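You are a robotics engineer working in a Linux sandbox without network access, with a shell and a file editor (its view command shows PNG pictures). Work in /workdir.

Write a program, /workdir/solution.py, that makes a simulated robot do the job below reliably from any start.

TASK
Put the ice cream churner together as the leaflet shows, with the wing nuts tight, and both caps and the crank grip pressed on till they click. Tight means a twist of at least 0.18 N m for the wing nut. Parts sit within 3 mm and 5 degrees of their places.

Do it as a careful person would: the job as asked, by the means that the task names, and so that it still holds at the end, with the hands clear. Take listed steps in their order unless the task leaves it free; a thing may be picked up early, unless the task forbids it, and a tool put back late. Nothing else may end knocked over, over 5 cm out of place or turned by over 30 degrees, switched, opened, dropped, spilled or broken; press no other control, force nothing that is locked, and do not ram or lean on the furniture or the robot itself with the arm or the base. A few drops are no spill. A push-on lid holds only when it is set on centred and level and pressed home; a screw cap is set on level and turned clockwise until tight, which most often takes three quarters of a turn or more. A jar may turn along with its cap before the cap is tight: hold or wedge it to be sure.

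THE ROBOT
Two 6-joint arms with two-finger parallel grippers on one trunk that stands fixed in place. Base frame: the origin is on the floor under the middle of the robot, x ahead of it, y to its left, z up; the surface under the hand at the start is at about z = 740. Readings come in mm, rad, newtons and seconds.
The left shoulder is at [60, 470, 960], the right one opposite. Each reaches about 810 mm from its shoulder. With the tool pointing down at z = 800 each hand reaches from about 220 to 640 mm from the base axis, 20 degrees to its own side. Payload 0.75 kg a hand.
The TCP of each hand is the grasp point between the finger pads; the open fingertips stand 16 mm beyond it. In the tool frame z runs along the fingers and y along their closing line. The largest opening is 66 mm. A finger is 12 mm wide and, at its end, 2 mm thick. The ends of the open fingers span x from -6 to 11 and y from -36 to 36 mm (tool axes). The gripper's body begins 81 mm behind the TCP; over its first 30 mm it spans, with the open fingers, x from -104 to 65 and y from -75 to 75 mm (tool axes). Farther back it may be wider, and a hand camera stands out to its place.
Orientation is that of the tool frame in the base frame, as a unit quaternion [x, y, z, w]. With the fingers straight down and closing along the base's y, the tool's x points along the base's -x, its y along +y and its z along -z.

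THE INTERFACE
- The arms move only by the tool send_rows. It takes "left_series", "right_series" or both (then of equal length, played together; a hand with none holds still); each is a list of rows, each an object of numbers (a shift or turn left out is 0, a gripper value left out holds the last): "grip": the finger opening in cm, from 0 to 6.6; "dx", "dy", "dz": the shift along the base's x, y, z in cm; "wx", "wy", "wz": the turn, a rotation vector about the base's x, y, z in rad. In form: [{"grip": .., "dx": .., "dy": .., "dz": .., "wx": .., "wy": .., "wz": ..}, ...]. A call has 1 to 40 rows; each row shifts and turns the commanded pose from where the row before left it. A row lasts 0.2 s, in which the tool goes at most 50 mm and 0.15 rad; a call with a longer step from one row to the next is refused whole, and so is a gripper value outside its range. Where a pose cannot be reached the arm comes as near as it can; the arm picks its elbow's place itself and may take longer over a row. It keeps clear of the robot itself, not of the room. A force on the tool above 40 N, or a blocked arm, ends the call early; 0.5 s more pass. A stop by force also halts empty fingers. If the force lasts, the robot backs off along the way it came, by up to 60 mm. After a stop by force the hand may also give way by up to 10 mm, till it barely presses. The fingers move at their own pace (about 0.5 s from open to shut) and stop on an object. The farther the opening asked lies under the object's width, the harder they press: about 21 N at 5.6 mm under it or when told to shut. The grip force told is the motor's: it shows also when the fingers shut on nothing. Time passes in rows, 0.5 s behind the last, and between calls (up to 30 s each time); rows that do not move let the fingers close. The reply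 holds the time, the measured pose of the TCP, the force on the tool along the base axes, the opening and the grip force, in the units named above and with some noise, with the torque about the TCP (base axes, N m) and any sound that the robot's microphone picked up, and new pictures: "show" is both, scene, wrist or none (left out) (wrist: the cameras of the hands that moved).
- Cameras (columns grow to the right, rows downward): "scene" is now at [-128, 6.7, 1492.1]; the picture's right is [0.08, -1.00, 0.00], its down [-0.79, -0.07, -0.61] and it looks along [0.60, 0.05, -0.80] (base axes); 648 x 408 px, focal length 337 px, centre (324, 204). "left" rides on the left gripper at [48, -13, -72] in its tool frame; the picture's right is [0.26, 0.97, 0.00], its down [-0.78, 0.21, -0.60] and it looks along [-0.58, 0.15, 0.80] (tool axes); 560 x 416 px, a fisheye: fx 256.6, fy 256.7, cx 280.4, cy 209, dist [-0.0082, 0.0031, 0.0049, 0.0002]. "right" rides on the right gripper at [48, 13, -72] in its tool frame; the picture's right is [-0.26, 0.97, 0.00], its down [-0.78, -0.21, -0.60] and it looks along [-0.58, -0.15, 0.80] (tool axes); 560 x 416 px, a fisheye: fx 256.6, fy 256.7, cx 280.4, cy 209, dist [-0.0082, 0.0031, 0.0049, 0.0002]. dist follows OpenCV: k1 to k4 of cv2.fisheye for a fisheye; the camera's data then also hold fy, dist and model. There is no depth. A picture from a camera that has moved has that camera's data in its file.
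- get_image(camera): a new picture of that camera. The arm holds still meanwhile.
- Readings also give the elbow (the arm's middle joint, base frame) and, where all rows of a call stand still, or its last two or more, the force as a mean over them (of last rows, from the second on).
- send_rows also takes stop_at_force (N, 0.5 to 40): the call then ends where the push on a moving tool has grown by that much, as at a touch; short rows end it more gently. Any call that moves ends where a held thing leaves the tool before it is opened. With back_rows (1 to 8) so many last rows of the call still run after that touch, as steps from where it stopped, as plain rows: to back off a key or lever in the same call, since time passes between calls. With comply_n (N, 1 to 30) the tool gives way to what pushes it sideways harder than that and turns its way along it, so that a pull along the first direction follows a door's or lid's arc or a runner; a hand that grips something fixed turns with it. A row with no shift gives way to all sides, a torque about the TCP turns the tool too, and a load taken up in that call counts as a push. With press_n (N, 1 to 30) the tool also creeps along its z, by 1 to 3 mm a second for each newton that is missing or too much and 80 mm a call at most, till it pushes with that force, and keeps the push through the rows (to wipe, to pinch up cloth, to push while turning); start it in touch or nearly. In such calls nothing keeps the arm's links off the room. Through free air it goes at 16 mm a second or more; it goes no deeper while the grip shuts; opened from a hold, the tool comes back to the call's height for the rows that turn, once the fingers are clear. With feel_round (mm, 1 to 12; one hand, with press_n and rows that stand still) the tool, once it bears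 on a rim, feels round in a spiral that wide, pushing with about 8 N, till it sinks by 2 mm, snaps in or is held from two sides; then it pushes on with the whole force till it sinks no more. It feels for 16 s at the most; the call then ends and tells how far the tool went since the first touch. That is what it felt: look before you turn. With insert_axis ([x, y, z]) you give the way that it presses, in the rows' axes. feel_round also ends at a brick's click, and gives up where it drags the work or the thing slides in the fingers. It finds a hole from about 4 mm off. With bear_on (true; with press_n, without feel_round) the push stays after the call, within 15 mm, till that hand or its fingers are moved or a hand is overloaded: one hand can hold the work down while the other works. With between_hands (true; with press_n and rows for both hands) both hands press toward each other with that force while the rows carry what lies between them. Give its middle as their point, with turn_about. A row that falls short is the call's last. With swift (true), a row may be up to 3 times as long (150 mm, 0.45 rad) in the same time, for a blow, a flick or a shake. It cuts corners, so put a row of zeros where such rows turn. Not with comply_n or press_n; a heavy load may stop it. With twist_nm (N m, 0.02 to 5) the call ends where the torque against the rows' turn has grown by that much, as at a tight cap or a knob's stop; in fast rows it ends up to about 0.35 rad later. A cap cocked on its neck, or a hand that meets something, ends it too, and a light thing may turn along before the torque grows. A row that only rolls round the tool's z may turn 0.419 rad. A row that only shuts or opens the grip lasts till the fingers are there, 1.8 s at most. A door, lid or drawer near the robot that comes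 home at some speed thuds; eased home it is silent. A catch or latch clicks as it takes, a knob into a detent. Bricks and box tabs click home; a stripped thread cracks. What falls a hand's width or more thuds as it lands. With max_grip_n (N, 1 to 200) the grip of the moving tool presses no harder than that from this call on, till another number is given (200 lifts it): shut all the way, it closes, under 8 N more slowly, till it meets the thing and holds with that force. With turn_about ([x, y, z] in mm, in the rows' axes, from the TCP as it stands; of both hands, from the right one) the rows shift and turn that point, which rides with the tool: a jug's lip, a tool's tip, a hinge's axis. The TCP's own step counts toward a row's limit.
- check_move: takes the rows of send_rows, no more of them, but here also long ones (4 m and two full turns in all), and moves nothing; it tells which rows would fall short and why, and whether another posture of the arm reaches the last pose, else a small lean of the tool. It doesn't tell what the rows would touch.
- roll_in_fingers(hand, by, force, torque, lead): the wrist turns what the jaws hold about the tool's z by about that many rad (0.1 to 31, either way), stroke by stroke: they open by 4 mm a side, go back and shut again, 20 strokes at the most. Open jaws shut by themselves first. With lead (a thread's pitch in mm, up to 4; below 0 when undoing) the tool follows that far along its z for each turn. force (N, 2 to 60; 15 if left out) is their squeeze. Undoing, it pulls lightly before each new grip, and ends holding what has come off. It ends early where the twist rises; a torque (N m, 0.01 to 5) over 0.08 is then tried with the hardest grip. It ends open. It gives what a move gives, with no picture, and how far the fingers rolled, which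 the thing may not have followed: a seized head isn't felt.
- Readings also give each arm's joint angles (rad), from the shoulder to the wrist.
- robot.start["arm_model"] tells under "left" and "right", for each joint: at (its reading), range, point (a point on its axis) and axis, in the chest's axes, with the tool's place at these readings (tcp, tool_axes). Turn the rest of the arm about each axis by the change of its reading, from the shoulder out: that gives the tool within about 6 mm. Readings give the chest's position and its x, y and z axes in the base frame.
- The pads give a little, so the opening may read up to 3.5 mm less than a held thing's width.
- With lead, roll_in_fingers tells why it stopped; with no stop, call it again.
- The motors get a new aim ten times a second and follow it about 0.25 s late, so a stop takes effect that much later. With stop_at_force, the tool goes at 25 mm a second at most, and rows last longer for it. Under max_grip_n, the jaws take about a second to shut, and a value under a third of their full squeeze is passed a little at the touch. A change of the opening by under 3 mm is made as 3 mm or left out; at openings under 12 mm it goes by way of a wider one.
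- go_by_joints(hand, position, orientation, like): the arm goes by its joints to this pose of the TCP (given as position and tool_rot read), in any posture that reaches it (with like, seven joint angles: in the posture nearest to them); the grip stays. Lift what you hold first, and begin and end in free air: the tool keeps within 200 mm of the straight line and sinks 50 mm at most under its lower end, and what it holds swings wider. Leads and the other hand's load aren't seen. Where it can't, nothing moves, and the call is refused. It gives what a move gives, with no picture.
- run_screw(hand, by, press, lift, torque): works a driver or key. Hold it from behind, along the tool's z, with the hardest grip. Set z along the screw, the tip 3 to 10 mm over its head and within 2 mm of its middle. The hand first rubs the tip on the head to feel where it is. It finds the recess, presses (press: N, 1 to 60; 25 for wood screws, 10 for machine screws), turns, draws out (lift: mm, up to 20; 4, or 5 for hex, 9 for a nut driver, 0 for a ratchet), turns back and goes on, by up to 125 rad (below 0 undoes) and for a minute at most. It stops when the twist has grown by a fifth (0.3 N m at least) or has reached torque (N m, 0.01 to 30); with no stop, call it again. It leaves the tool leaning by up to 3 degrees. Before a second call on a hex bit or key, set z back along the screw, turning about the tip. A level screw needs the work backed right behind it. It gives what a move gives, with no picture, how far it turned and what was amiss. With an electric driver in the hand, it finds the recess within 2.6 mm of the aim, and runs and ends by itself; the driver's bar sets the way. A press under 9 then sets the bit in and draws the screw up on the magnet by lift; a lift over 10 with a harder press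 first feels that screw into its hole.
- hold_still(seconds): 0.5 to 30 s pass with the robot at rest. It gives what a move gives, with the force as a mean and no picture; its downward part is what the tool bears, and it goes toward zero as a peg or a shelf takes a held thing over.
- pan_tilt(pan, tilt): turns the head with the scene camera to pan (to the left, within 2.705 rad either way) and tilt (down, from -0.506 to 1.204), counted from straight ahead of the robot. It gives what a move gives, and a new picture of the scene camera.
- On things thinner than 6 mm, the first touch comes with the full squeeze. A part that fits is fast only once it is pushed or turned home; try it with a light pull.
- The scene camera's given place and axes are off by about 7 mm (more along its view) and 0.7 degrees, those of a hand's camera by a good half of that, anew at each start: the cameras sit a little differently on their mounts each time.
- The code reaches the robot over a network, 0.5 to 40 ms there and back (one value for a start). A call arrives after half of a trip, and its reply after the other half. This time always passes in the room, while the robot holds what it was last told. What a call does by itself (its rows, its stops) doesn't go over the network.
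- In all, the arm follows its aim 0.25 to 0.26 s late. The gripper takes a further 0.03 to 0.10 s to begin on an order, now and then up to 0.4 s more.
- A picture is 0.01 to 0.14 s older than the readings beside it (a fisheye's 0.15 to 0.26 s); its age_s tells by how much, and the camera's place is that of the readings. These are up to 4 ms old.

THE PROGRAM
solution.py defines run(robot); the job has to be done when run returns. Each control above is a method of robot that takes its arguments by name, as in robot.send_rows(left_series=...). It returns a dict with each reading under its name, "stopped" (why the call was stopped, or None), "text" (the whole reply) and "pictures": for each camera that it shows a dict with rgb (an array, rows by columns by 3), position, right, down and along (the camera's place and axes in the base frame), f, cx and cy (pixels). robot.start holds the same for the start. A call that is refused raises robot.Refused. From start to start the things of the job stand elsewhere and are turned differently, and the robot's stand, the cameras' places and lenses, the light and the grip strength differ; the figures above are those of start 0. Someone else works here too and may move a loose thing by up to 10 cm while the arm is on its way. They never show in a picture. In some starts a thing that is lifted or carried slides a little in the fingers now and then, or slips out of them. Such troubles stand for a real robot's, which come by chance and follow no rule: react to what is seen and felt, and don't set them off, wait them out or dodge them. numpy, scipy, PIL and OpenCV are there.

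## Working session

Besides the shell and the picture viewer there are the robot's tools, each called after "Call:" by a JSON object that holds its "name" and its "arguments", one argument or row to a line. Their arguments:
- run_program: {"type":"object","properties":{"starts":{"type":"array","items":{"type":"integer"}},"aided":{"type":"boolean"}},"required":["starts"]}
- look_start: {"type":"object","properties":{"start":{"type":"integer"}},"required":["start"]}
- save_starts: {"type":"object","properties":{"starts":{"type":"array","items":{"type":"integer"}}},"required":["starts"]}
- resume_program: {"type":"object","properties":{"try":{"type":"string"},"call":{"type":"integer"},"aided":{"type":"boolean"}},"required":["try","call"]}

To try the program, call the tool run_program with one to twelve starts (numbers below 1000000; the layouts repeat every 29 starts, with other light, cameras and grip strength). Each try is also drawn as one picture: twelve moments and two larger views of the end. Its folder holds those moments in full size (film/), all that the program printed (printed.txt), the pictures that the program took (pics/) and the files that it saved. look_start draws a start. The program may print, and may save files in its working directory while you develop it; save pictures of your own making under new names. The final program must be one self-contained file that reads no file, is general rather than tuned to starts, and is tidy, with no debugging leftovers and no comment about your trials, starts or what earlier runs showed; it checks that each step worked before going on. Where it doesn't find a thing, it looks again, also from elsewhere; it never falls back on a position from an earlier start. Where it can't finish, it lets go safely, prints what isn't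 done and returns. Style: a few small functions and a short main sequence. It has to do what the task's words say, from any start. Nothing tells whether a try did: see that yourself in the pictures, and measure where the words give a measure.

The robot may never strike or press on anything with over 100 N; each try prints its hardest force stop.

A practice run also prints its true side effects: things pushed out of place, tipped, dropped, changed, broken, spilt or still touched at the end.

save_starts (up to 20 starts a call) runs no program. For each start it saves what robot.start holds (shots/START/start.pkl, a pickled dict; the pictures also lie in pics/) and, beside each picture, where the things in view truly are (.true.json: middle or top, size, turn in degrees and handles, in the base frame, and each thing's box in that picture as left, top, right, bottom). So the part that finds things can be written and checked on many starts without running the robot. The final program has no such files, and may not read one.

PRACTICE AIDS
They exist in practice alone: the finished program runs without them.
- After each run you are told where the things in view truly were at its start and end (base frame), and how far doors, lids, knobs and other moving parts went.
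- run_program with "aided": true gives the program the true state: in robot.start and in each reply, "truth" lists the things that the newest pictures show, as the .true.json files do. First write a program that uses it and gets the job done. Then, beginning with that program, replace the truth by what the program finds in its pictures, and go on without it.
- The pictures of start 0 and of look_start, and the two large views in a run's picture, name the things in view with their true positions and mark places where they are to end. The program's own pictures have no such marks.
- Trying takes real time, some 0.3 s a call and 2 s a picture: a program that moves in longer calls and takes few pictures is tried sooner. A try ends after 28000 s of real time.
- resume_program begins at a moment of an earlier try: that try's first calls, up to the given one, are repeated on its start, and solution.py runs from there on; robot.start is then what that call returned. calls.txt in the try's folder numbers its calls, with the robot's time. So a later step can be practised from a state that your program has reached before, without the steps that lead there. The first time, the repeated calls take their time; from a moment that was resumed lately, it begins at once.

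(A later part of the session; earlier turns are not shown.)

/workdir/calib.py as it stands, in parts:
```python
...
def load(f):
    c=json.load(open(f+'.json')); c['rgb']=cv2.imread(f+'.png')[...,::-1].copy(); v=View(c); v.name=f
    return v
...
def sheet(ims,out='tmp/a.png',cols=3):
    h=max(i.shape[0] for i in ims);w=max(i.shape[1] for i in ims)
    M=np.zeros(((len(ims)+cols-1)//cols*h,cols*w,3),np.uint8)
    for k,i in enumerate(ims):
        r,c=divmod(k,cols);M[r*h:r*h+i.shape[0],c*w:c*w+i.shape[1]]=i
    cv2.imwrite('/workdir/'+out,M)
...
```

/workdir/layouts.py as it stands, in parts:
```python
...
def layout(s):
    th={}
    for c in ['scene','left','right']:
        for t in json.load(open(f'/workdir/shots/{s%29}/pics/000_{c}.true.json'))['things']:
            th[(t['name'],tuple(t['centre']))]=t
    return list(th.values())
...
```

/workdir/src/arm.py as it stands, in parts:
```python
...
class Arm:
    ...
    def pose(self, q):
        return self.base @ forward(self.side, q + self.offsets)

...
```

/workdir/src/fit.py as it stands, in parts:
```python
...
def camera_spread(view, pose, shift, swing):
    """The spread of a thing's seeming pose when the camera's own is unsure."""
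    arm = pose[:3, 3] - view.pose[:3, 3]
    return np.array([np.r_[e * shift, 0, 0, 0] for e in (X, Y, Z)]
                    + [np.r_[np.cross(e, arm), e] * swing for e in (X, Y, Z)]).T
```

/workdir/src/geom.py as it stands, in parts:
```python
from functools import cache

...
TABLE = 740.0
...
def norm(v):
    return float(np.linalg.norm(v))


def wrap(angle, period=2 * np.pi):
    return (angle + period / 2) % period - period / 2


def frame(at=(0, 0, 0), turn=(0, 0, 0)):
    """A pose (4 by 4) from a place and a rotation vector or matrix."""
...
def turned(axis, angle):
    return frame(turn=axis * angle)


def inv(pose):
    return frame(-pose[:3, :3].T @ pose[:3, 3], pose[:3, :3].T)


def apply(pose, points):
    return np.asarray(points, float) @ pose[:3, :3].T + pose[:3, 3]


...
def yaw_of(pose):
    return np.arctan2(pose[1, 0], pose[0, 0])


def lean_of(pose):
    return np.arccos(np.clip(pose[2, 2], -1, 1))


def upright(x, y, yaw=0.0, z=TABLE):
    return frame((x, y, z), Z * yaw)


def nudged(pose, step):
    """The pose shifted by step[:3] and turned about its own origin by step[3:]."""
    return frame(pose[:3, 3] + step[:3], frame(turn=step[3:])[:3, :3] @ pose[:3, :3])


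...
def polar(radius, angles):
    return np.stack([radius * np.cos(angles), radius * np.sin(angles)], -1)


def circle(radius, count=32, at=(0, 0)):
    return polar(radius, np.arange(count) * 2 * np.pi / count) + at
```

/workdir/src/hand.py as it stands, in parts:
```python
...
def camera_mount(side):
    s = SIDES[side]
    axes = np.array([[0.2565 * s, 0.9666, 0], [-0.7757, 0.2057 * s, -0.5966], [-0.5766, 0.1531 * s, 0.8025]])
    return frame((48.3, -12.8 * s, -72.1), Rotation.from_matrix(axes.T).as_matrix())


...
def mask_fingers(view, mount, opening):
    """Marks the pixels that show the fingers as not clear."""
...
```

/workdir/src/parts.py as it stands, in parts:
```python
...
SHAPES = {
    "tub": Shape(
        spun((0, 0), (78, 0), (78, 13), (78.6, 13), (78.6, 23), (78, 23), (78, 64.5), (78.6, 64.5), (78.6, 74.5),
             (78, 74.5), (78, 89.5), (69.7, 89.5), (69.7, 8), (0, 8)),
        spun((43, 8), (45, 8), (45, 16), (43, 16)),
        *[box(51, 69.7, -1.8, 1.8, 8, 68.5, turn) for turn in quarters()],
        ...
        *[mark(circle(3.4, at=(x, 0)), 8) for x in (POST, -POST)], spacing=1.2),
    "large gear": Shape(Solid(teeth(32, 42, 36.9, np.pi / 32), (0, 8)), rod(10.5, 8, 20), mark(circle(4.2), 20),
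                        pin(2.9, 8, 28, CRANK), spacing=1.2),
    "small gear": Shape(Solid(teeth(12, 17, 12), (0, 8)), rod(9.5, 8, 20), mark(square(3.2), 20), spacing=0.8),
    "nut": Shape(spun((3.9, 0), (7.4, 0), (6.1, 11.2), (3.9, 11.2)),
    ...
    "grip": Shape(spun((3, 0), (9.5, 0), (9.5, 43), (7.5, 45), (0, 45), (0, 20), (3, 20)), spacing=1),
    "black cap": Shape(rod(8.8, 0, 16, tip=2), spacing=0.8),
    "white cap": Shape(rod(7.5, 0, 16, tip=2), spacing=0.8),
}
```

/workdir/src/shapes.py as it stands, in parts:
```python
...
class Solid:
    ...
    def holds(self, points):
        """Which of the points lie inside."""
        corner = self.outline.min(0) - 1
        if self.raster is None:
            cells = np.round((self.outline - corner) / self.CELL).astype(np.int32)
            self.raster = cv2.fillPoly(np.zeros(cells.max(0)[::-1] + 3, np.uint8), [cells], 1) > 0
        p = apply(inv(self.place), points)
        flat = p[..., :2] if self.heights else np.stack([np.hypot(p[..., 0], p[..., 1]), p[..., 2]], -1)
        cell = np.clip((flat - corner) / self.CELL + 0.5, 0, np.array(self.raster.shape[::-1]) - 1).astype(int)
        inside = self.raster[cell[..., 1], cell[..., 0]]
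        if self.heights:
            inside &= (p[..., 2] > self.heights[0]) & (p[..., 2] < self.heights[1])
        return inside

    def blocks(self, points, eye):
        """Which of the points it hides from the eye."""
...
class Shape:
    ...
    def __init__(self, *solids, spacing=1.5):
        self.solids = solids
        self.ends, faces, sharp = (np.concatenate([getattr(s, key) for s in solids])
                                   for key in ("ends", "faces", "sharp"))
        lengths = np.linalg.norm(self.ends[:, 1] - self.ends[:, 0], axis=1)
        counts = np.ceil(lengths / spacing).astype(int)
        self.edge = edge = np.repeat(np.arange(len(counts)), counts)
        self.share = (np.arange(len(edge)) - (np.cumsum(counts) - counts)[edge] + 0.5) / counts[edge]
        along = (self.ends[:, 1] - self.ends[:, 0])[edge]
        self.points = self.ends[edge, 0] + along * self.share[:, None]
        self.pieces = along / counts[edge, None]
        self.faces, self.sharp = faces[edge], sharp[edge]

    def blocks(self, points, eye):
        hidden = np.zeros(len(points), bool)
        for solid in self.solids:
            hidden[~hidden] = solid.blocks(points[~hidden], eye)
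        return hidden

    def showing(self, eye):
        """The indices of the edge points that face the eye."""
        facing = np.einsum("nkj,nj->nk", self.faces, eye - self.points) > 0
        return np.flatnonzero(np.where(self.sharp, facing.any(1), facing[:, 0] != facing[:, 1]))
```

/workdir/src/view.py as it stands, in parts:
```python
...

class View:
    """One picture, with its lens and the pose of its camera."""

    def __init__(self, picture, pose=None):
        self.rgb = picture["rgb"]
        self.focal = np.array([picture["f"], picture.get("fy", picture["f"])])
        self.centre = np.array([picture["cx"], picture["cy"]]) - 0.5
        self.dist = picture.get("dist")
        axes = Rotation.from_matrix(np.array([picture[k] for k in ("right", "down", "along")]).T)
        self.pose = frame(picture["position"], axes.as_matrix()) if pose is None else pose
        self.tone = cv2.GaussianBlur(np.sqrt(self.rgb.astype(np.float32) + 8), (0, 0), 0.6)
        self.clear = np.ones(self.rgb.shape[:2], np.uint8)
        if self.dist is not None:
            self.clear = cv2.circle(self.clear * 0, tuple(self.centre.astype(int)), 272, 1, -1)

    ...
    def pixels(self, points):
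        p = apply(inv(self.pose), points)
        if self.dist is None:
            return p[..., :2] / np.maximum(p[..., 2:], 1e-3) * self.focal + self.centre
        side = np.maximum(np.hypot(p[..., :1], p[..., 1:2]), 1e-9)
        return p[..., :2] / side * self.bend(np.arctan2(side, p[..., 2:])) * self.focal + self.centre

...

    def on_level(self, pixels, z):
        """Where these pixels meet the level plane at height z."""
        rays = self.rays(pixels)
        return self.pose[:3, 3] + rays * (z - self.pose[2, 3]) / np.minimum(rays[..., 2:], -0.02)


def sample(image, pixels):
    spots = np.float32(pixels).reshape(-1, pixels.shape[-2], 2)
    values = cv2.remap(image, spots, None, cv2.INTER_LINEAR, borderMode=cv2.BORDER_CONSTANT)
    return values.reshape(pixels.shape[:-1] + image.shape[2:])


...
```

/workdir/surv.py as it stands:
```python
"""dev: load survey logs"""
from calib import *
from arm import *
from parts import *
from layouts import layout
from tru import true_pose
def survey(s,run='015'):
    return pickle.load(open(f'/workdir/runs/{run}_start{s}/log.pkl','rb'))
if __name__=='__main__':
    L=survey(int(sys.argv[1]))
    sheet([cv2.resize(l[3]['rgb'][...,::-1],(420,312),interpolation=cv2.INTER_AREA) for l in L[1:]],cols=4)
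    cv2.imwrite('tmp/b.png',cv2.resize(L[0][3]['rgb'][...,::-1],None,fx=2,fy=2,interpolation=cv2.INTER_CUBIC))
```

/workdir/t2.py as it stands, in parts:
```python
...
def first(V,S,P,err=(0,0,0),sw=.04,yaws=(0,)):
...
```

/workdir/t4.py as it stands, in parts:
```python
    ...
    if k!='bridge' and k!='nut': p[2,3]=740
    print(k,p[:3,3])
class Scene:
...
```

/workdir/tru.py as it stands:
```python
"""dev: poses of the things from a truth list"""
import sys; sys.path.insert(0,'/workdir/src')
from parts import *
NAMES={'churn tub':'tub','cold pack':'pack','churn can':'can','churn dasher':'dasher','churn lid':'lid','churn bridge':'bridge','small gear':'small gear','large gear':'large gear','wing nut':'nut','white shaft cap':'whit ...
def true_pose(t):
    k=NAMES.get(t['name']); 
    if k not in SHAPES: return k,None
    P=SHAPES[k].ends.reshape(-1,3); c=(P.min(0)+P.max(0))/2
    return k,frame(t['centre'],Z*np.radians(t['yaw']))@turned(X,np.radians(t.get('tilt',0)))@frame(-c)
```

View /workdir/tmp/a.png

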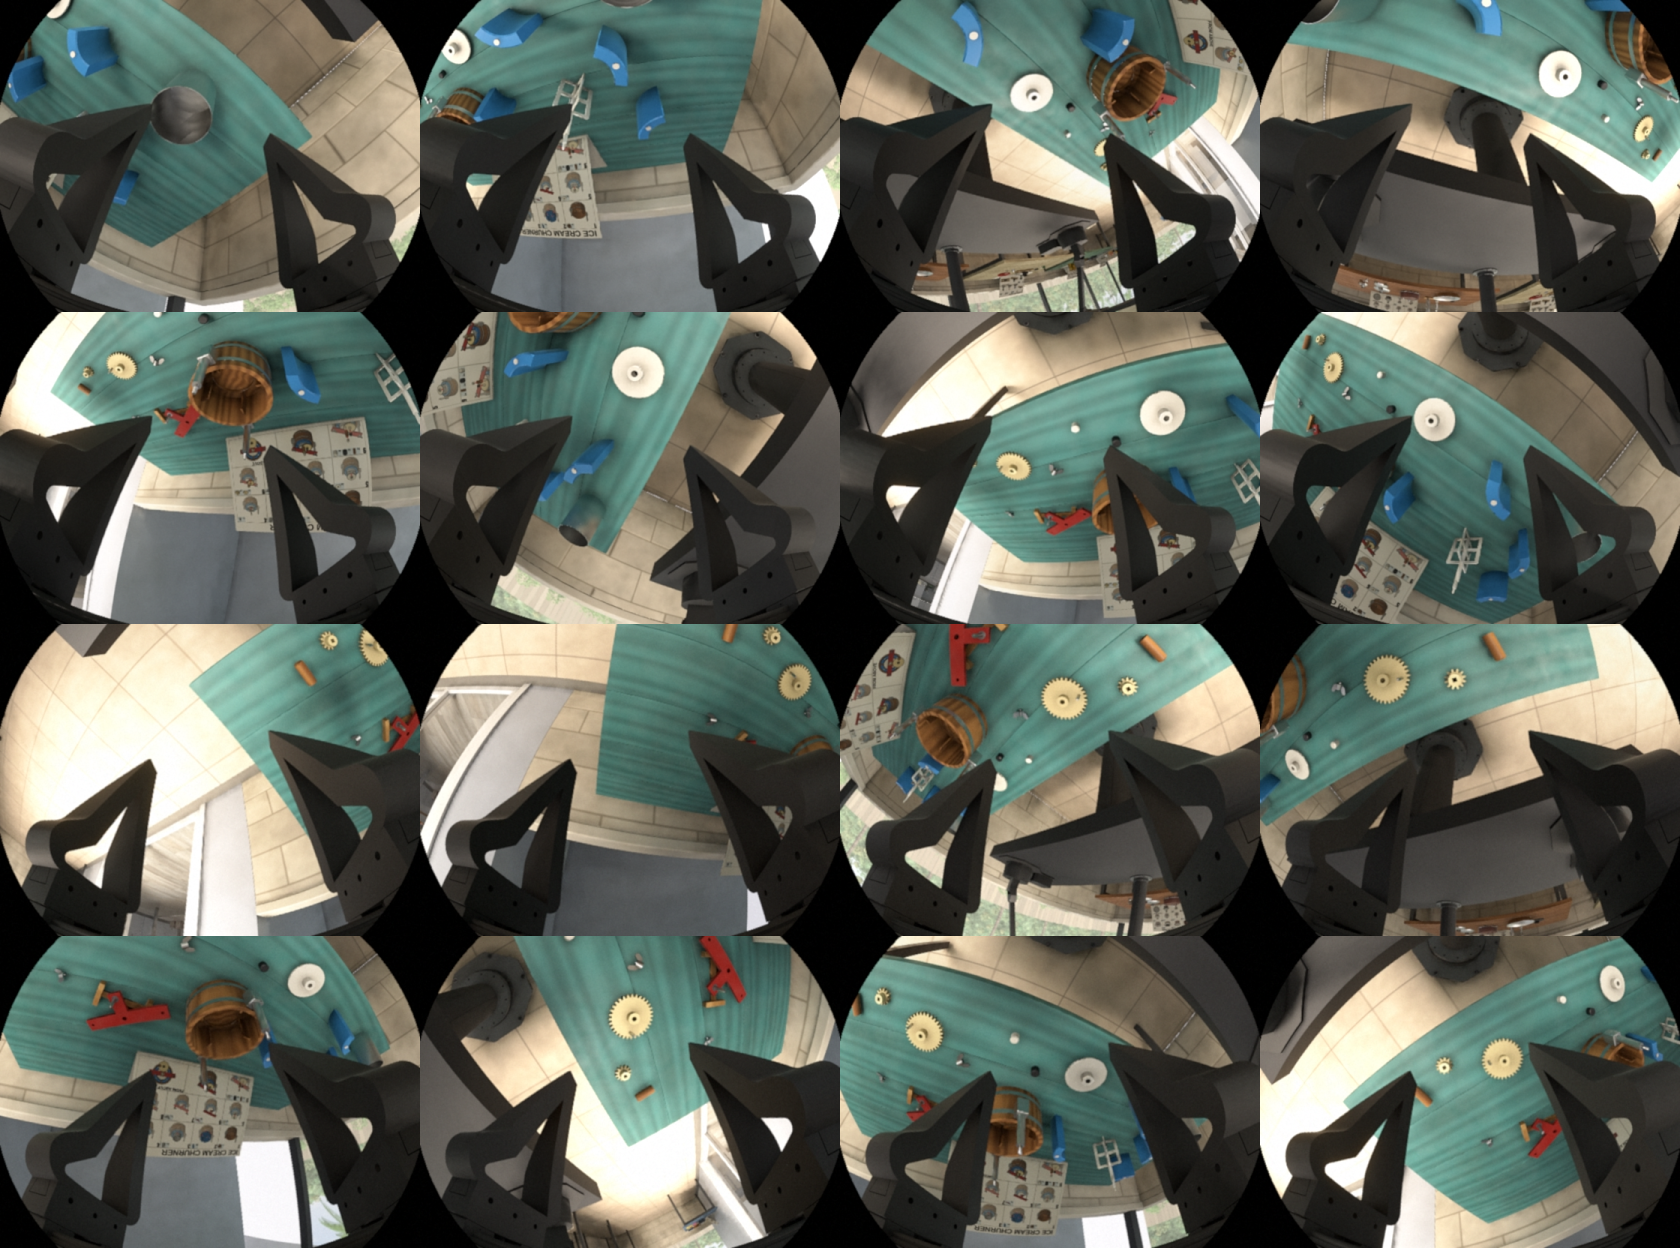

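View /workdir/tmp/b.png

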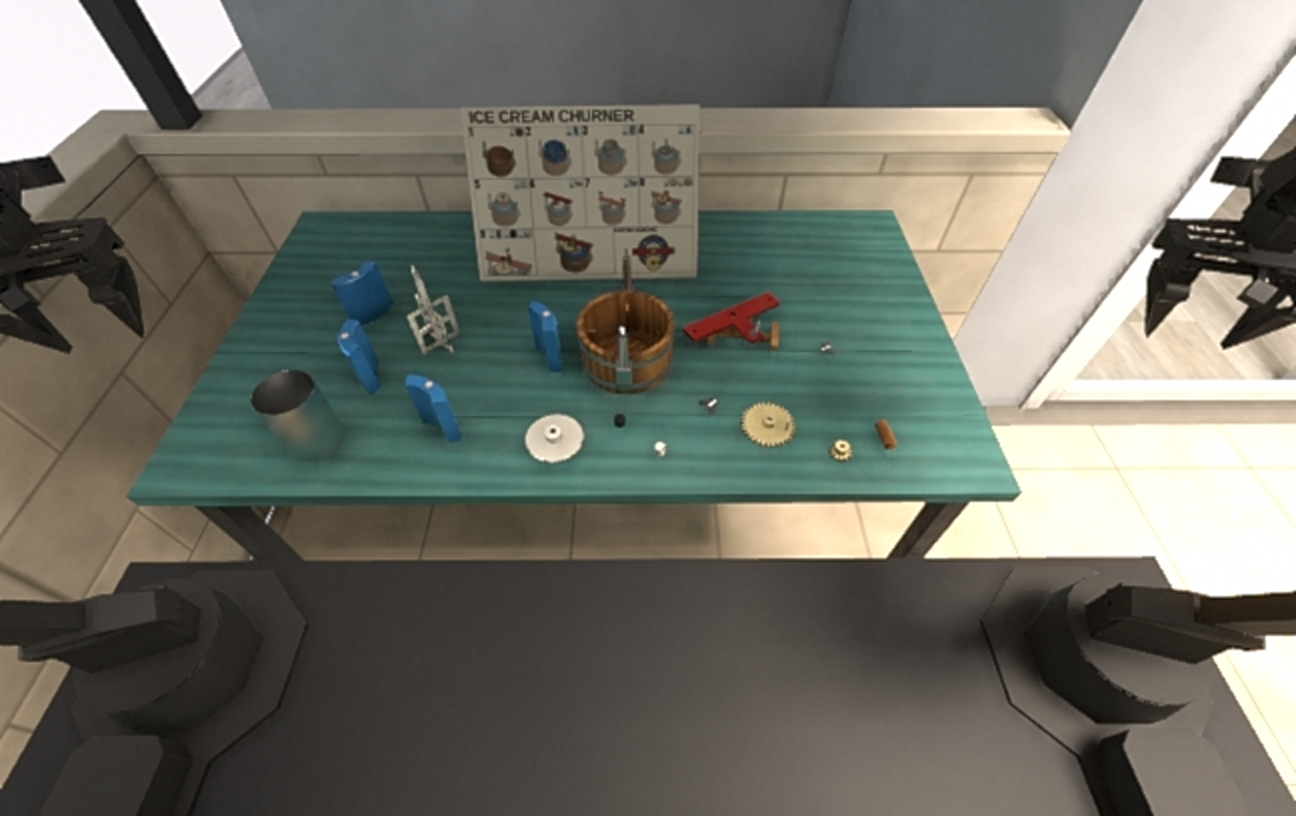

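```bash
cd /workdir && cat > c1.py <<'E'
from surv import *
from t4 import Scene
import collections
def truth(s):
    T=[true_pose(t) for t in layout(s)]; T=[(k,p) for k,p in T if p is not None]
    for k,p in T:
        if k not in('bridge','nut','grip'): p[2,3]=740
    return T
if __name__=='__main__':
  out={}
  for s in (0,1,2,3,4,6,7,8,9,10,11,13):
    T=truth(s); S=Scene([t for t in T if t[0] not in('dasher','nut','grip')]); L=survey(s); err={'left':[],'right':[],'scene':[]}; P=[]
    for side,q,op,pic in L:
        v=View(pic)
        if side!='scene': mask_fingers(v,camera_mount(side),op)
        e=np.median(err[side],0) if len(err[side])>2 else np.zeros(6)
        G=v.pose@inv(nudged(v.pose,e))
        f=Fit(v,S,G,camera_spread(v,G,8,.05 if side!='scene' else .015))
        true=inv(f.pose)@v.pose; g=gap(v.pose,true)
        if f.score>.4: err[side].append(g)
        P.append((true,f.score))
    print(s,len(T),np.array([p[1] for p in P])); out[s]=P
  pickle.dump(out,open('tmp/cams.pkl','wb'))
E
time python c1.py 2>&1 | tail -12
```

```text
0 16 [0.68 0.57 0.59 0.6  0.61 0.63 0.59 0.56 0.56 0.6  0.64 0.61 0.61 0.59 0.66 0.55 0.57]
1 16 [0.64 0.61 0.63 0.53 0.55 0.53 0.55 0.57 0.56 0.74 0.7  0.54 0.6  0.55 0.62 0.54 0.58]
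2 16 [0.67 0.52 0.51 0.47 0.47 0.47 0.42 0.5  0.5  0.77 0.73 0.7  0.71 0.6  0.73 0.66 0.67]
3 16 [0.63 0.65 0.67 0.58 0.57 0.59 0.58 0.56 0.57 0.66 0.58 0.55 0.54 0.53 0.47 0.47 0.51]
4 16 [0.68 0.74 0.77 0.62 0.71 0.64 0.61 0.61 0.7  0.56 0.52 0.56 0.57 0.61 0.55 0.58 0.56]
6 16 [0.62 0.6  0.61 0.6  0.59 0.63 0.58 0.49 0.6  0.7  0.67 0.58 0.61 0.58 0.69 0.58 0.56]
7 16 [0.65 0.6  0.62 0.59 0.58 0.58 0.64 0.55 0.57 0.52 0.56 0.44 0.54 0.46 0.56 0.51 0.56]
8 16 [0.6  0.52 0.52 0.46 0.53 0.54 0.5  0.47 0.49 0.54 0.52 0.57 0.6  0.56 0.51 0.5  0.56]
9 16 [0.72 0.58 0.63 0.51 0.52 0.55 0.57 0.5  0.52 0.59 0.62 0.52 0.54 0.53 0.53 0.51 0.53]
10 16 [0.66 0.63 0.58 0.53 0.54 0.53 0.59 0.55 0.57 0.77 0.69 0.56 0.58 0.59 0.62 0.57 0.58]
11 16 [0.64 0.58 0.62 0.58 0.57 0.66 0.59 0.59 0.58 0.59 0.47 0.58 0.61 0.55 0.64 0.56 0.6 ]
13 16 [0.59 0.51 0.6  0.54 0.57 0.5  0.57 0.54 0.6  0.56 0.63 0.52 0.6  0.49 0.56 0.56 0.56]
real	0m41.400s
user	1m17.370s
sys	0m2.716s
```

```bash
cd /workdir && cat > c2.py <<'E'
from c1 import *
C=pickle.load(open('tmp/cams.pkl','rb'))
PROBE={'tub':[(*p,z) for p in circle(74,12) for z in(45,89)],'pack':[(*p,z) for p in polar(56,np.radians([-25,-12,12,25])) for z in (20,50,80)],'can':[(*p,115) for p in circle(25,8)],
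'dasher':[(0,0,z) for z in range(20,160,15)],'lid':[(*p,10) for p in circle(28,8)],'bridge':[(x,0,8) for x in(-70,-50,-30,30,50,70)],'large gear':[(*p,8) for p in circle(22,8)],'small gear':[(*p,8) for p in circle(8,8)],
'nut':[(0,0,6),(12,0,13),(-12,0,13)],'black cap':[(0,0,8),(0,0,12)],'white cap':[(0,0,8),(0,0,12)],'grip':[(0,0,22)]}
D=collections.defaultdict(list); TB=[]
for s,P in C.items():
    T=truth(s)
    for (side,q,op,pic),(pose,sc) in zip(survey(s),P):
        v=View(pic,pose)
        if side!='scene': mask_fingers(v,camera_mount(side),op)
        lg=np.log(cv2.GaussianBlur(v.rgb.astype(np.float32),(0,0),.7)+4)
        g=np.stack(np.meshgrid(np.arange(330,760,12.),np.arange(-500,500,12.),[740.]),-1).reshape(-1,3); px=v.pixels(g); ok=sample(v.clear,px)>0
        t=sample(lg,px)[ok]; ref=np.median(t,0); TB.append(np.r_[ref[0]-ref[1],ref[2]-ref[1],ref[1]])
        D['table']+=list((t-ref)[::40])
        for k,p in T:
            pts=apply(p,PROBE[k]); px=v.pixels(pts); ok=sample(v.clear,px)>0
            for k2,p2 in T:
                if p2 is not p and ok.any(): ok[ok]&=~SHAPES[k2].blocks(apply(inv(p2),pts[ok]),apply(inv(p2),pose[:3,3]))
            D[k]+=list(sample(lg,px)[ok]-ref)
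print('table',np.percentile(TB,[0,5,50,95,100],0))
ims=[]
for k,d in D.items():
    d=np.array(d); f=np.c_[d[:,0]-d[:,1],d[:,2]-d[:,1],d[:,1]]
    print('%-11s'%k,len(d),*np.percentile(f,[10,50,90],0).T)
    im=np.full((300,560,3),255,np.uint8)
    for a in(-1,0,1,2):
        cv2.line(im,(int(90+a*70),0),(int(90+a*70),299),(200,200,200)); cv2.line(im,(int(370+a*70),0),(int(370+a*70),299),(200,200,200)); cv2.line(im,(0,int(150-a*90)),(559,int(150-a*90)),(200,200,200))
    for a,b,c in f[::1+len(f)//1500]:
        cv2.circle(im,(int(90+a*70),int(150-b*90)),1,(0,0,200),-1); cv2.circle(im,(int(370+a*70),int(150-c*90)),1,(200,0,0),-1)
    cv2.putText(im,k,(3,15),0,.6,(0,0,0),2); ims.append(cv2.resize(im,None,fx=.75,fy=.75,interpolation=cv2.INTER_AREA))
sheet(ims,cols=3)
E
time python c2.py
```

```text
tub [325. 117. 740.]
pack [564.25 512.   740.  ]
pack [317.54 587.16 740.  ]
pack [587.55 353.62 740.  ]
pack [499.25 235.17 740.  ]
can [395. 439. 740.]
dasher [246. 289. 740.]
lid [240. 470. 740.]
bridge [ 498.05 -153.8   754.  ]
small gear [521.  47. 740.]
large gear [ 345. -238.  740.]
nut [ 255.62 -365.23  747.22]
nut [282.07 -85.03 747.22]
white cap [411. -12. 740.]
black cap [ 371. -340.  740.]
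table [[-0.51 -0.21  4.33]
 [-0.44 -0.15  4.41]
 [-0.32 -0.08  4.71]
 [-0.2   0.01  5.04]
 [-0.08  0.06  5.2 ]]
table       8156 [-0.16 -0.04  0.6 ] [-0.26 -0.01  0.03] [-0.53  0.    0.31]
tub         2809 [0.36 0.63 0.76] [-0.57 -0.4  -0.14] [-0.81 -0.15  0.17]
pack        3984 [-0.58 -0.46 -0.23] [0.31 0.38 0.43] [-0.51 -0.18  0.17]
can         555 [0.24 0.35 0.42] [-0.05 -0.01  0.03] [-0.9  -0.58 -0.16]
dasher      843 [0.24 0.33 0.39] [-0.06 -0.02  0.02] [0.13 0.44 0.66]
lid         827 [0.27 0.36 0.42] [-0.05 -0.01  0.04] [0.49 0.65 0.85]
bridge      627 [1.07 1.39 1.54] [-0.09 -0.05  0.  ] [-0.93 -0.7  -0.37]
small gear  926 [0.29 0.39 0.46] [-0.32 -0.25 -0.17] [-0.05  0.26  0.63]
large gear  824 [0.29 0.41 0.47] [-0.27 -0.23 -0.16] [0.35 0.56 0.81]
nut         653 [0.17 0.29 0.37] [-0.01  0.04  0.08] [-0.18  0.25  0.7 ]
white cap   202 [0.21 0.32 0.39] [-0.03  0.01  0.05] [0.35 0.65 0.88]
black cap   210 [0.2  0.32 0.4 ] [-0.01  0.04  0.07] [-0.86 -0.58 -0.16]
grip        105 [0.58 0.68 0.75] [-0.46 -0.37 -0.3 ] [-0.34 -0.12  0.19]
real	0m6.746s
user	0m6.716s
sys	0m0.145s
```

View /workdir/tmp/a.png

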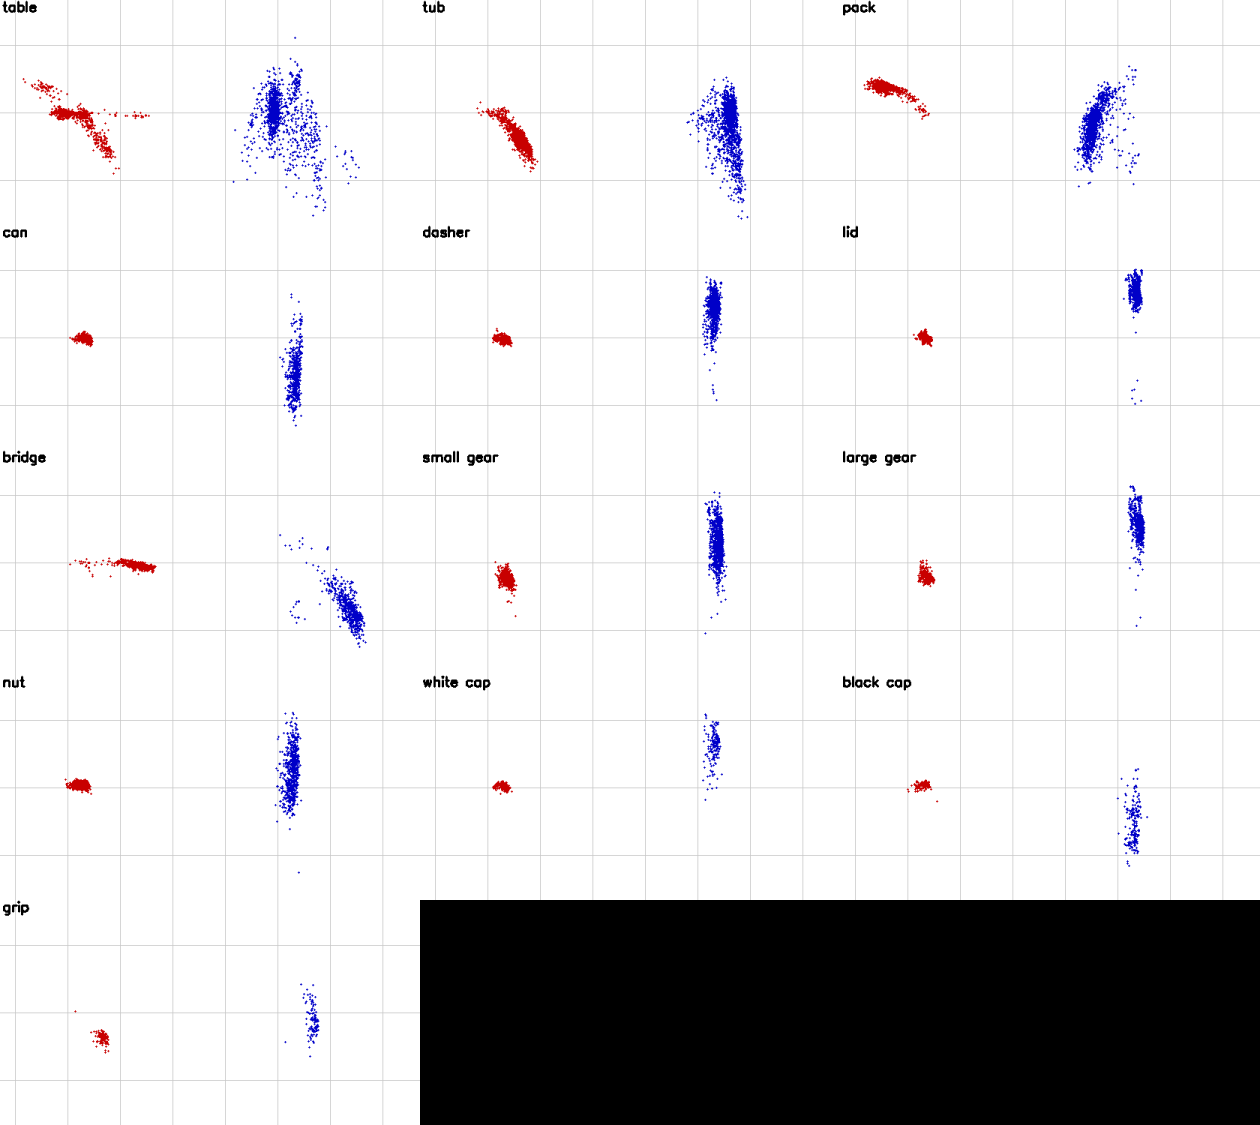

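```bash
cd /workdir && python - <<'E'
import re
s=open('src/shapes.py').read()
s=s.replace('''        self.faces, self.sharp = faces[edge], sharp[edge]

''','''        self.faces, self.sharp = faces[edge], sharp[edge]
        self.spacing = spacing

    def holds(self, points):
        return np.any([solid.holds(points) for solid in self.solids], 0)

    @cached_property
    def filling(self):
        """Points all through its body, in random order."""
        grid = lattice(self.points.min(0) + 0.6, self.points.max(0), self.spacing * 1.2).reshape(-1, 3)
        return np.random.default_rng(0).permutation(grid[self.holds(grid)])

''')
s=s.replace('''        p = apply(inv(self.place), points)
        flat''','''        p = apply(inv(self.place), points)
        flat''')
open('src/shapes.py','w').write(s)
s=open('src/geom.py').read()
s=s.replace("from functools import cache","from functools import cache, cached_property")
s+='''

def lattice(low, high, step):
    return np.stack(np.meshgrid(*[np.arange(a, b, step) for a, b in zip(low, high)], indexing="ij"), -1)


def level(points, z):
    return np.concatenate([points, np.full_like(points[..., :1], z)], -1)
'''
open('src/geom.py','w').write(s)
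s=open('src/view.py').read()
s=s.replace('''class View:''','''TINTS = {  # log red/green, log blue/green and log green against the table top: mean and scatter
    "table": ((0, 0, 0), (0.09, 0.07, 1.2)), "wood": ((0.66, -0.4, -0.15), (0.17, 0.15, 0.6)),
    "blue": ((-0.44, 0.38, -0.2), (0.2, 0.12, 0.6)), "red": ((1.35, -0.05, -0.7), (0.35, 0.15, 0.6)),
    "brass": ((0.42, -0.24, 0.45), (0.13, 0.08, 0.45)), "white": ((0.36, 0, 0.65), (0.13, 0.08, 0.3)),
    "steel": ((0.32, 0.03, 0.2), (0.13, 0.08, 0.7)), "dark": ((0.36, 0.02, -0.65), (0.13, 0.08, 0.35))}


class View:''')
s=s.replace('''        self.rgb = picture["rgb"]
''','''        self.picture, self.rgb, self.likeness = picture, picture["rgb"], {}
''')
s=s.replace('''    def on_level(self''','''    def colour(self, tint):
        """How much each pixel looks like that tint, from 0 to 1."""
        if tint not in self.likeness:
            red, green, blue = cv2.split(np.log(cv2.GaussianBlur(np.float32(self.rgb), (0, 0), 0.7) + 4))
            colours = np.dstack([red - green, blue - green, green])
            near = colours[(self.clear > 0) & (green > 3.7)][::7]
            top = np.array([-0.32, -0.09, 0])
            for width in (0.25, 0.15, 0.1, 0.07):
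                top = np.median(np.r_[near[np.linalg.norm((near - top)[:, :2], axis=1) < width], [top]], 0)
            mean, scatter = np.float32(TINTS[tint])
            self.likeness[tint] = np.exp(-(((colours - np.float32(top) - mean) / scatter) ** 2).sum(2) / 2)
        return self.likeness[tint]

    def on_level(self''')
s=s.replace('''    spots = np.float32(pixels).reshape(-1, pixels.shape[-2], 2)
''','''    spots = np.float32(pixels).reshape(-1, pixels.shape[-2], 2)
''')
open('src/view.py','w').write(s)
E
cat > src/things.py <<'E'
from fit import *
from parts import *


# ---------------------------------------------------------------- finding the parts

KINDS = {  # count, tint, the turn that brings it onto itself, how it lies
    "tub": (1, "wood", np.pi, 0), "pack": (4, "blue", 2 * np.pi, 0), "large gear": (1, "brass", 2 * np.pi, 0),
    "lid": (1, "white", 0, 0), "bridge": (1, "red", 2 * np.pi, 0), "can": (1, "dark", 0, 0),
    "dasher": (1, "white", np.pi / 2, 0), "small gear": (1, "brass", np.pi / 2, 0),
    "grip": (1, "wood", 0, np.pi / 2), "white cap": (1, "white", 0, 0), "black cap": (1, "dark", 0, 0),
    "nut": (2, "steel", np.pi, 1.69)}
CELL = 4.0
GROUND = lattice((130, -760), (900, 800), CELL)


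class Thing:
    def __init__(self, kind, pose):
        self.kind, self.shape, self.pose = kind, SHAPES[kind], pose

    @property
    def middle(self):
        return apply(self.pose, self.shape.filling.mean(0))

    def freedom(self, shift, swing):
        """The spread of its pose as it lies on the table."""
        loose = {"bridge": 0.5, "nut": 0.3}.get(self.kind, 0)
        spins = KINDS[self.kind][2] or lean_of(self.pose) > 0.5
        spread = np.diag([shift, shift, shift * loose, swing * loose, swing * loose, swing * bool(spins)])
        return about(self.middle - self.pose[:3, 3]) @ spread[:, spread.any(0)]


def about(arm):
    """Turns a step about a point into the same step about an origin that lies arm before it."""
    return np.block([[np.eye(3), np.cross(np.eye(3), arm)], [np.zeros((3, 3)), np.eye(3)]])


def solids(things, but=None):
    return [(t.shape, t.pose) for t in things if t is not but]


def unexplained(view, things):
    """Which pixels show neither the robot nor one of these things."""
    free = view.clear.copy()
    for thing in things:
        for solid in thing.shape.solids:
            pixels = view.pixels(apply(thing.pose, solid.ends[:, 0]))
            if abs(pixels).max() < 1500:
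                cv2.fillConvexPoly(free, cv2.convexHull(np.int32(pixels)), 0)
    return cv2.erode(free, np.ones((3, 3)))


def bare_table(views, points):
    """How surely the table is bare at these places."""
    seen = np.sort([sample(v.colour("table") * v.clear, v.pixels(level(points, TABLE))) for v in views], 0)
    return seen[-1 - len(views) // 8:].mean(0)


def guesses(views, kind, known, rng):
    """Poses on the table in which a thing of that kind would cover its colour, the best first."""
    count, tint, _, lean = KINDS[kind]
    body = SHAPES[kind].filling[:60] if kind != "can" else level(np.r_[circle(34, 12), circle(15, 4)], 112)
    lying = turned(X, lean)
    points = apply(lying, SHAPES[kind].points)
    lying = frame((*-apply(lying, body).mean(0)[:2], TABLE - points[:, 2].min() + 12 * (kind == "bridge"))) @ lying
    body, points = apply(lying, body), apply(lying, SHAPES[kind].points)[:, :2]
    ring = points[(points @ circle(1, 12).T).argmax(0)] + circle(7, 12)
    masks = [np.float32(unexplained(view, known)) for view in views]
    layers = [np.dstack([view.colour(tint) * mask, mask]) for view, mask in zip(views, masks)]

    def paint(places):
        like, seen = sum(sample(layer, view.pixels(places)) for view, layer in zip(views, layers)).T
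        return (like / (seen + 0.3 * np.sqrt(len(views)))).T

    def merit(places):
        turns = Rotation.from_rotvec(places[:, 2:] * Z).as_matrix()
        inside = body @ turns.swapaxes(1, 2) + level(places[:, None, :2], 0)
        around = ring @ turns[:, :2, :2].swapaxes(1, 2) + places[:, None, :2]
        return paint(inside).mean(1) * (0.3 + bare_table(views, around).mean(1))

    size = np.linalg.norm(body[:, :2], axis=1).mean()
    near = cv2.dilate(bare_table(views, GROUND), np.ones((int(size / 2) + 5,) * 2))
    heat = cv2.GaussianBlur(paint(level(GROUND, body[:, 2].mean())), (0, 0), size / CELL / 2) * near
    peaks = np.argwhere((heat == cv2.dilate(heat, np.ones((int(size / 3) + 5,) * 2))) & (heat > 0.08))
    found = []
    for cell in peaks[np.argsort(-heat[tuple(peaks.T)])][:10]:
        places = np.c_[GROUND[tuple(cell)] + rng.normal(0, 2 + size / 4, (300, 2)), rng.uniform(0, 7, 300)]
        best = places[np.argsort(-merit(places))[:10]]
        places = np.repeat(best, 20, 0) + rng.normal(0, (2, 2, 0.1), (200, 3))
        merits = merit(places)
        found.append((merits.max(), upright(*places[merits.argmax()], 0) @ lying))
    return sorted(found, key=lambda guess: -guess[0])
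E
cat > c3.py <<'E'
from c1 import *
from things import *
import time
C=pickle.load(open('tmp/cams.pkl','rb'))
def views_of(s):
    V=[]
    for (side,q,op,pic),(pose,sc) in zip(survey(s),C[s]):
        v=View(pic,pose)
        if side!='scene': mask_fingers(v,camera_mount(side),op)
        V.append(v)
    return V
if __name__=='__main__':
  for s in map(int,sys.argv[2:]):
    V=views_of(s); T=[Thing(k,p) for k,p in truth(s)]
    if sys.argv[1]=='scene': V=V[:1]
    known=[]; t0=time.time(); line=[]
    for kind in KINDS:
        G=guesses(V,kind,known,np.random.default_rng(0)); mine=[t for t in T if t.kind==kind]; n=KINDS[kind][0]
        d=[min(norm((Thing(kind,p).middle-t.middle)[:2]) for t in mine) for m,p in G]
        line.append(kind+' '+' '.join('%d/%d'%(m*100,e) for (m,p),e in list(zip(G,d))[:n+1]))
        known+=mine
    print(s,'|'.join(line),'%.0fs'%(time.time()-t0))
E
python c3.py all 0 1 2 3 13 2>&1 | grep -v '\['; python c3.py scene 0 1 2 3 13 2>&1 | grep -v '\['
```

```text
0 tub 46/2 17/333|pack 78/2 66/5 58/3 58/6|large gear 65/2 18/423|lid 60/1 30/861|bridge 69/2 7/237|can 68/6 25/322|dasher 38/1000 34/1108|small gear 45/1 16/261|grip 78/1 67/227|white cap 42/2 32/236|black cap 47/0 30/157|nut 86/1 84/0 50/470 11s
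1 tub 35/5 12/271|pack 67/3 63/5 43/14 38/10|large gear 83/2 22/301|lid 76/4 28/1088|bridge 61/10 6/215|can 47/7 24/430|dasher 43/1030 33/1016|small gear 63/4 14/204|grip 70/3 64/192|white cap 50/2 36/151|black cap 30/0 22/337|nut 81/0 77/2 44/367 10s
2 tub 29/7 23/29|pack 61/11 37/17 32/6 32/12|large gear 67/2 20/301|lid 75/2 69/5|bridge 67/7|can 41/5 22/466|dasher 35/871 35/908|small gear 59/1 8/775|grip 80/1 22/181|white cap 34/610 34/388|black cap 52/1 26/382|nut 79/0 65/2 49/363 9s
3 tub 44/1 5/747|pack 84/8 58/6 47/4 43/9|large gear 58/1 15/111|lid 73/3 35/905|bridge 65/13 7/214|can 72/4 41/294|dasher 47/677 46/640|small gear 36/0 17/212|grip 78/1 58/236|white cap 63/1 43/445|black cap 52/1 25/608|nut 85/1 80/1 43/395 10s
13 tub 30/5 6/768|pack 67/1 62/2 49/1 46/4|large gear 82/3 21/116|lid 76/2 31/698|bridge 54/8|can 45/6 12/380|dasher 36/885 36/864|small gear 56/0 14/239|grip 67/257 63/1|white cap 68/1 39/557|black cap 58/0 29/142|nut 80/1 72/2 45/526 9s
0 tub 28/2 12/350|pack 63/9 63/4 57/11 55/10 31/27|large gear 37/12 22/429|lid 61/6 60/7|bridge 55/9 10/245|can 57/2 13/207|dasher 43/999 42/997|small gear 42/4 18/346|grip 51/225 49/0|white cap 41/239 39/260|black cap 36/159 31/457|nut 77/1 48/469 45/482 1s
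1 tub 21/5 13/58|pack 63/7 53/6 39/17 24/4 14/70|large gear 48/4 19/307|lid 54/4 34/976|bridge 38/24 30/59|can 37/6 19/209|dasher 46/948 41/950|small gear 47/3 15/201|grip 45/197 44/1|white cap 46/8 43/387|black cap 42/1 30/699|nut 71/2 63/3 61/3 1s
2 tub 21/20 12/65|pack 51/17 37/10 30/6 22/52 17/75|large gear 39/12 21/307|lid 53/4 53/6|bridge 49/17|can 29/10 24/436|dasher 47/19 45/755|small gear 48/1 48/1|grip 56/0 6/939|white cap 40/298 40/315|black cap 49/3 24/380|nut 64/2 57/4 40/358 1s
3 tub 30/4 10/216|pack 68/9 52/6 52/4 36/22 19/41|large gear 54/4 54/4|lid 54/5 39/900|bridge 48/13 7/224|can 68/5 12/559|dasher 51/645 50/588|small gear 39/0 38/0|grip 55/1 45/171|white cap 58/1 44/444|black cap 49/0 31/347|nut 71/0 67/2 43/408 1s
13 tub 23/3 16/42|pack 56/14 54/22 45/15 43/25 40/34|large gear 49/1 22/114|lid 50/2 36/706|bridge 52/9|can 58/7 18/222|dasher 47/894 46/903|small gear 44/2 13/236|grip 49/258 46/5|white cap 55/2 42/555|black cap 30/0 19/587|nut 66/0 64/3 43/525 1s
```

```bash
cd /workdir && python - <<'E'
s=open('src/things.py').read()
a=s.index('KINDS = {'); b=s.index('CELL = 4.0')
s=s[:a]+'''Kind = namedtuple("Kind", "count tint period starts lean")
KINDS = {
    "tub": Kind(1, "wood", np.pi, 6, 0), "pack": Kind(4, "blue", 2 * np.pi, 6, 0),
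    "large gear": Kind(1, "brass", 2 * np.pi, 1, 0), "lid": Kind(1, "white", 0, 1, 0),
    "bridge": Kind(1, "red", 2 * np.pi, 4, 0), "can": Kind(1, "dark", 0, 1, 0),
    "dasher": Kind(1, "white", np.pi / 2, 3, 0), "small gear": Kind(1, "brass", np.pi / 2, 1, 0),
    "grip": Kind(1, "wood", 0, 2, np.pi / 2), "white cap": Kind(1, "white", 0, 1, 0),
    "black cap": Kind(1, "dark", 0, 1, 0), "nut": Kind(2, "steel", np.pi, 8, 1.69)}
'''+s[b:]
s=s.replace("KINDS[self.kind][2]","KINDS[self.kind].period")
s=s.replace("count, tint, _, lean = KINDS[kind]","tint, lean = KINDS[kind].tint, KINDS[kind].lean")
s=s.replace("(0.3 + bare_table(views, around).mean(1))","(0.1 + bare_table(views, around).mean(1))")
s=s.replace('''    near = cv2.dilate(bare_table(views, GROUND), np.ones((int(size / 2) + 5,) * 2))
''','''    near = table_top(views)
''')
s=s.replace('''def guesses(''','''def table_top(views):
    """Which cells of the ground plan the table covers."""
    bare = cv2.morphologyEx(np.uint8(bare_table(views, GROUND) > 0.4), cv2.MORPH_OPEN, np.ones((5, 5)))
    outline = max(cv2.findContours(bare, cv2.RETR_EXTERNAL, cv2.CHAIN_APPROX_SIMPLE)[0], key=cv2.contourArea)
    return cv2.fillConvexPoly(bare * 0, cv2.convexHull(outline), 1)


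def guesses(''')
s+='''

def best_views(views, thing, count):
    """The views that show most of the thing."""
    points = apply(thing.pose, thing.shape.filling[:30])
    shown = [sample(v.clear, v.pixels(points)).mean() ** 2 / norm(v.pose[:3, 3] - thing.middle) for v in views]
    return [views[i] for i in np.argsort(shown)[::-1][:count]]


def settle(views, thing, others, shift, swing, starts=1):
    """Fits a thing to the views, from so many turns about its middle, and tells how well it fits."""
    views, fits = best_views(views, thing, 4), []
    for angle in np.arange(starts) * (2 * np.pi if KINDS[thing.kind].lean else KINDS[thing.kind].period) / starts:
        start = Thing(thing.kind, frame(thing.middle, Z * angle) @ frame(-thing.middle) @ thing.pose)
        fits.append(Fit(views, thing.shape, start.pose, start.freedom(shift, swing), solids(others, thing)))
    best = max(fits, key=lambda fit: fit.score)
    thing.pose = best.pose
    return best.score


def find(views, kind, known, count):
    """So many more things of a kind, or fewer if the views do not show them."""
    found = []
    while len(found) < count:
        tried, options = [], guesses(views, kind, known + found, np.random.default_rng(0))
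        for merit, pose in options[:3]:
            if merit > 0.7 * options[0][0]:
                thing = Thing(kind, pose)
                thing.score = settle(views, thing, known + found, 8, 0.25, KINDS[kind].starts)
                tried.append((merit * thing.score, thing))
        if not tried:
            break
        found.append(max(tried, key=lambda pair: pair[0])[1])
    return found
'''
open('src/things.py','w').write(s)
s=open('src/geom.py').read()
s=s.replace("from functools","from collections import namedtuple\nfrom functools")
open('src/geom.py','w').write(s)
E
cat > c4.py <<'E'
from c3 import *
def report(found,T,shift=np.zeros(3)):
    line=[]
    for f in found:
        t=min((t for t in T if t.kind==f.kind),key=lambda t:norm(t.middle-f.middle)); per=KINDS[f.kind].period
        ang=wrap(yaw_of(f.pose)-yaw_of(t.pose),per if not KINDS[f.kind].lean else 2*np.pi)*57.3 if per or KINDS[f.kind].lean else 0
        line.append('%s %d/%.1f/%d'%(f.kind[:7],f.score*100,norm((f.middle-t.middle-shift)[:2]),ang))
    return '|'.join(line)
if __name__=='__main__':
  for s in map(int,sys.argv[2:]):
    V=views_of(s); T=[Thing(k,p) for k,p in truth(s)]; kinds=list(KINDS)
    if sys.argv[1]=='scene': V=V[:1]; kinds=kinds[:4]
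    known=[]; t0=time.time()
    for kind in kinds: known+=find(V,kind,known,KINDS[kind].count)
    print(s,report(known,T),'%.0fs'%(time.time()-t0))
E
sed -i "s/^    print(k,p\[:3,3\])/    pass/" t4.py; export OMP_NUM_THREADS=1 OPENBLAS_NUM_THREADS=1; (python c4.py all 0 1 2 > tmp/o1 2>&1 &  python c4.py all 3 13 > tmp/o2 2>&1; python c4.py scene 0 1 2 3 4 6 7 8 9 10 11 13; wait); cat tmp/o1 tmp/o2
```

```text
0 tub 62/0.8/-3|pack 73/1.5/0|pack 77/1.1/-1|pack 78/2.3/-1|pack 44/62.9/108|large g 57/1.3/102|lid 78/0.3/0 2s
1 tub 56/1.2/0|pack 71/0.8/-1|pack 71/0.6/1|pack 73/0.7/0|pack 65/1.3/0|large g 62/0.2/78|lid 81/0.5/0 1s
2 tub 66/0.7/0|pack 69/0.6/0|pack 72/0.5/0|pack 67/0.8/0|pack 42/42.6/3|large g 59/0.3/-78|lid 76/0.5/0 2s
3 tub 60/1.8/-2|pack 73/1.0/1|pack 75/0.4/0|pack 62/2.3/0|pack 69/1.3/0|large g 36/572.5/-79|lid 82/1.0/0 2s
4 tub 72/0.2/0|pack 76/0.9/0|pack 71/1.0/0|pack 71/1.1/0|pack 77/2.2/0|large g 54/0.3/27|lid 80/0.4/0 2s
6 tub 52/1.3/0|pack 76/0.2/0|pack 75/0.1/-1|pack 67/1.0/0|pack 70/1.5/0|large g 56/0.8/157|lid 81/0.4/0 2s
7 tub 61/0.6/0|pack 79/0.4/0|pack 77/0.2/0|pack 73/1.0/0|pack 75/0.6/0|large g 58/1.8/-67|lid 84/0.8/0 2s
8 tub 61/0.8/0|pack 69/1.0/-1|pack 65/1.3/-1|pack 72/0.1/-1|pack 66/0.5/0|large g 45/4.1/-86|lid 73/0.2/0 2s
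9 tub 67/1.0/-1|pack 82/0.5/0|pack 81/0.7/0|pack 73/0.3/0|pack 84/1.5/-1|large g 66/0.8/-157|lid 83/0.8/0 2s
10 tub 61/0.8/-2|pack 73/0.4/0|pack 67/1.2/0|pack 67/1.8/0|pack 64/0.1/-1|large g 64/0.3/78|lid 80/0.7/0 2s
11 tub 57/0.6/0|pack 82/0.3/1|pack 66/1.1/3|pack 77/0.5/0|pack 70/1.7/0|large g 57/0.3/-89|lid 83/0.2/0 2s
13 tub 58/1.6/0|pack 75/0.9/0|pack 67/1.0/0|pack 71/0.5/1|pack 66/1.4/0|large g 43/0.2/86|lid 83/0.7/0 2s
0 tub 54/0.2/0|pack 61/0.6/0|pack 61/0.4/-1|pack 68/0.8/0|pack 61/0.7/0|large g 53/0.5/101|lid 67/0.3/0|bridge 71/0.2/0|can 50/4.2/0|dasher 11/1065.6/4|small g 61/0.1/29|grip 67/0.6/90|white c 53/0.3/0|black c 66/0.2/0|nut 62/0.8/-1|nut 48/0.2/0 34s
1 tub 49/0.4/0|pack 63/0.1/0|pack 58/0.3/0|pack 56/0.2/0|pack 61/0.2/0|large g 65/0.6/-157|lid 69/0.4/0|bridge 62/0.7/0|can 43/3.4/0|dasher 12/1041.3/34|small g 61/0.1/-29|grip 60/1.3/89|white c 58/0.2/0|black c 62/0.7/0|nut 68/0.0/0|nut 52/0.9/-2 28s
2 tub 44/0.1/-9|pack 53/0.4/0|pack 58/0.1/0|pack 55/1.1/1|pack 52/0.4/0|large g 72/0.1/11|lid 64/0.3/0|bridge 72/0.5/0|can 46/3.6/0|dasher 14/927.5/14|small g 67/0.3/-29|grip 72/0.9/90|white c 35/537.3/0|black c 55/0.4/0|nut 71/0.2/0|nut 69/1.1/0 33s
3 tub 52/0.6/0|pack 62/0.3/0|pack 63/0.4/0|pack 59/0.9/1|pack 59/0.4/0|large g 61/0.3/67|lid 60/1.0/0|bridge 63/0.2/0|can 61/2.6/0|dasher 12/623.7/40|small g 59/0.3/30|grip 66/0.4/89|white c 56/1.2/0|black c 61/0.6/0|nut 69/0.8/0|nut 57/0.7/0 33s
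13 tub 49/0.5/2|pack 59/0.2/0|pack 56/1.0/0|pack 64/0.2/0|pack 58/0.7/0|large g 62/0.4/-179|lid 68/0.3/0|bridge 54/0.7/0|can 50/2.8/0|dasher 14/892.2/-20|small g 63/0.3/29|grip 66/0.1/90|white c 65/0.6/0|black c 62/1.3/0|nut 55/0.4/1|nut 45/1.1/0 34s
```

```bash
cd /workdir && cat > c5.py <<'E'
from c3 import *
ims=[]
for s in (0,1,2,3,13,9):
    V=views_of(s); b=bare_table(V,GROUND); top=table_top(V)
    im=cv2.cvtColor(np.uint8(b*255),8); im[...,2][top==0]=120
    T=[Thing(k,p) for k,p in truth(s)]
    for kind,col in(('dasher',(0,0,255)),('white cap',(255,0,0))):
      known=[t for t in T if list(KINDS).index(t.kind)<list(KINDS).index(kind)]
      for m,p in guesses(V,kind,known,np.random.default_rng(0))[:4]:
        c=((p[:2,3]-GROUND[0,0])/CELL).astype(int); cv2.circle(im,(c[1],c[0]),int(m*25),col)
    ims.append(cv2.resize(im[::-1,::-1],None,fx=1.6,fy=1.6))
sheet(ims,cols=2)
E
python c5.py
```

```text
(no output)
```

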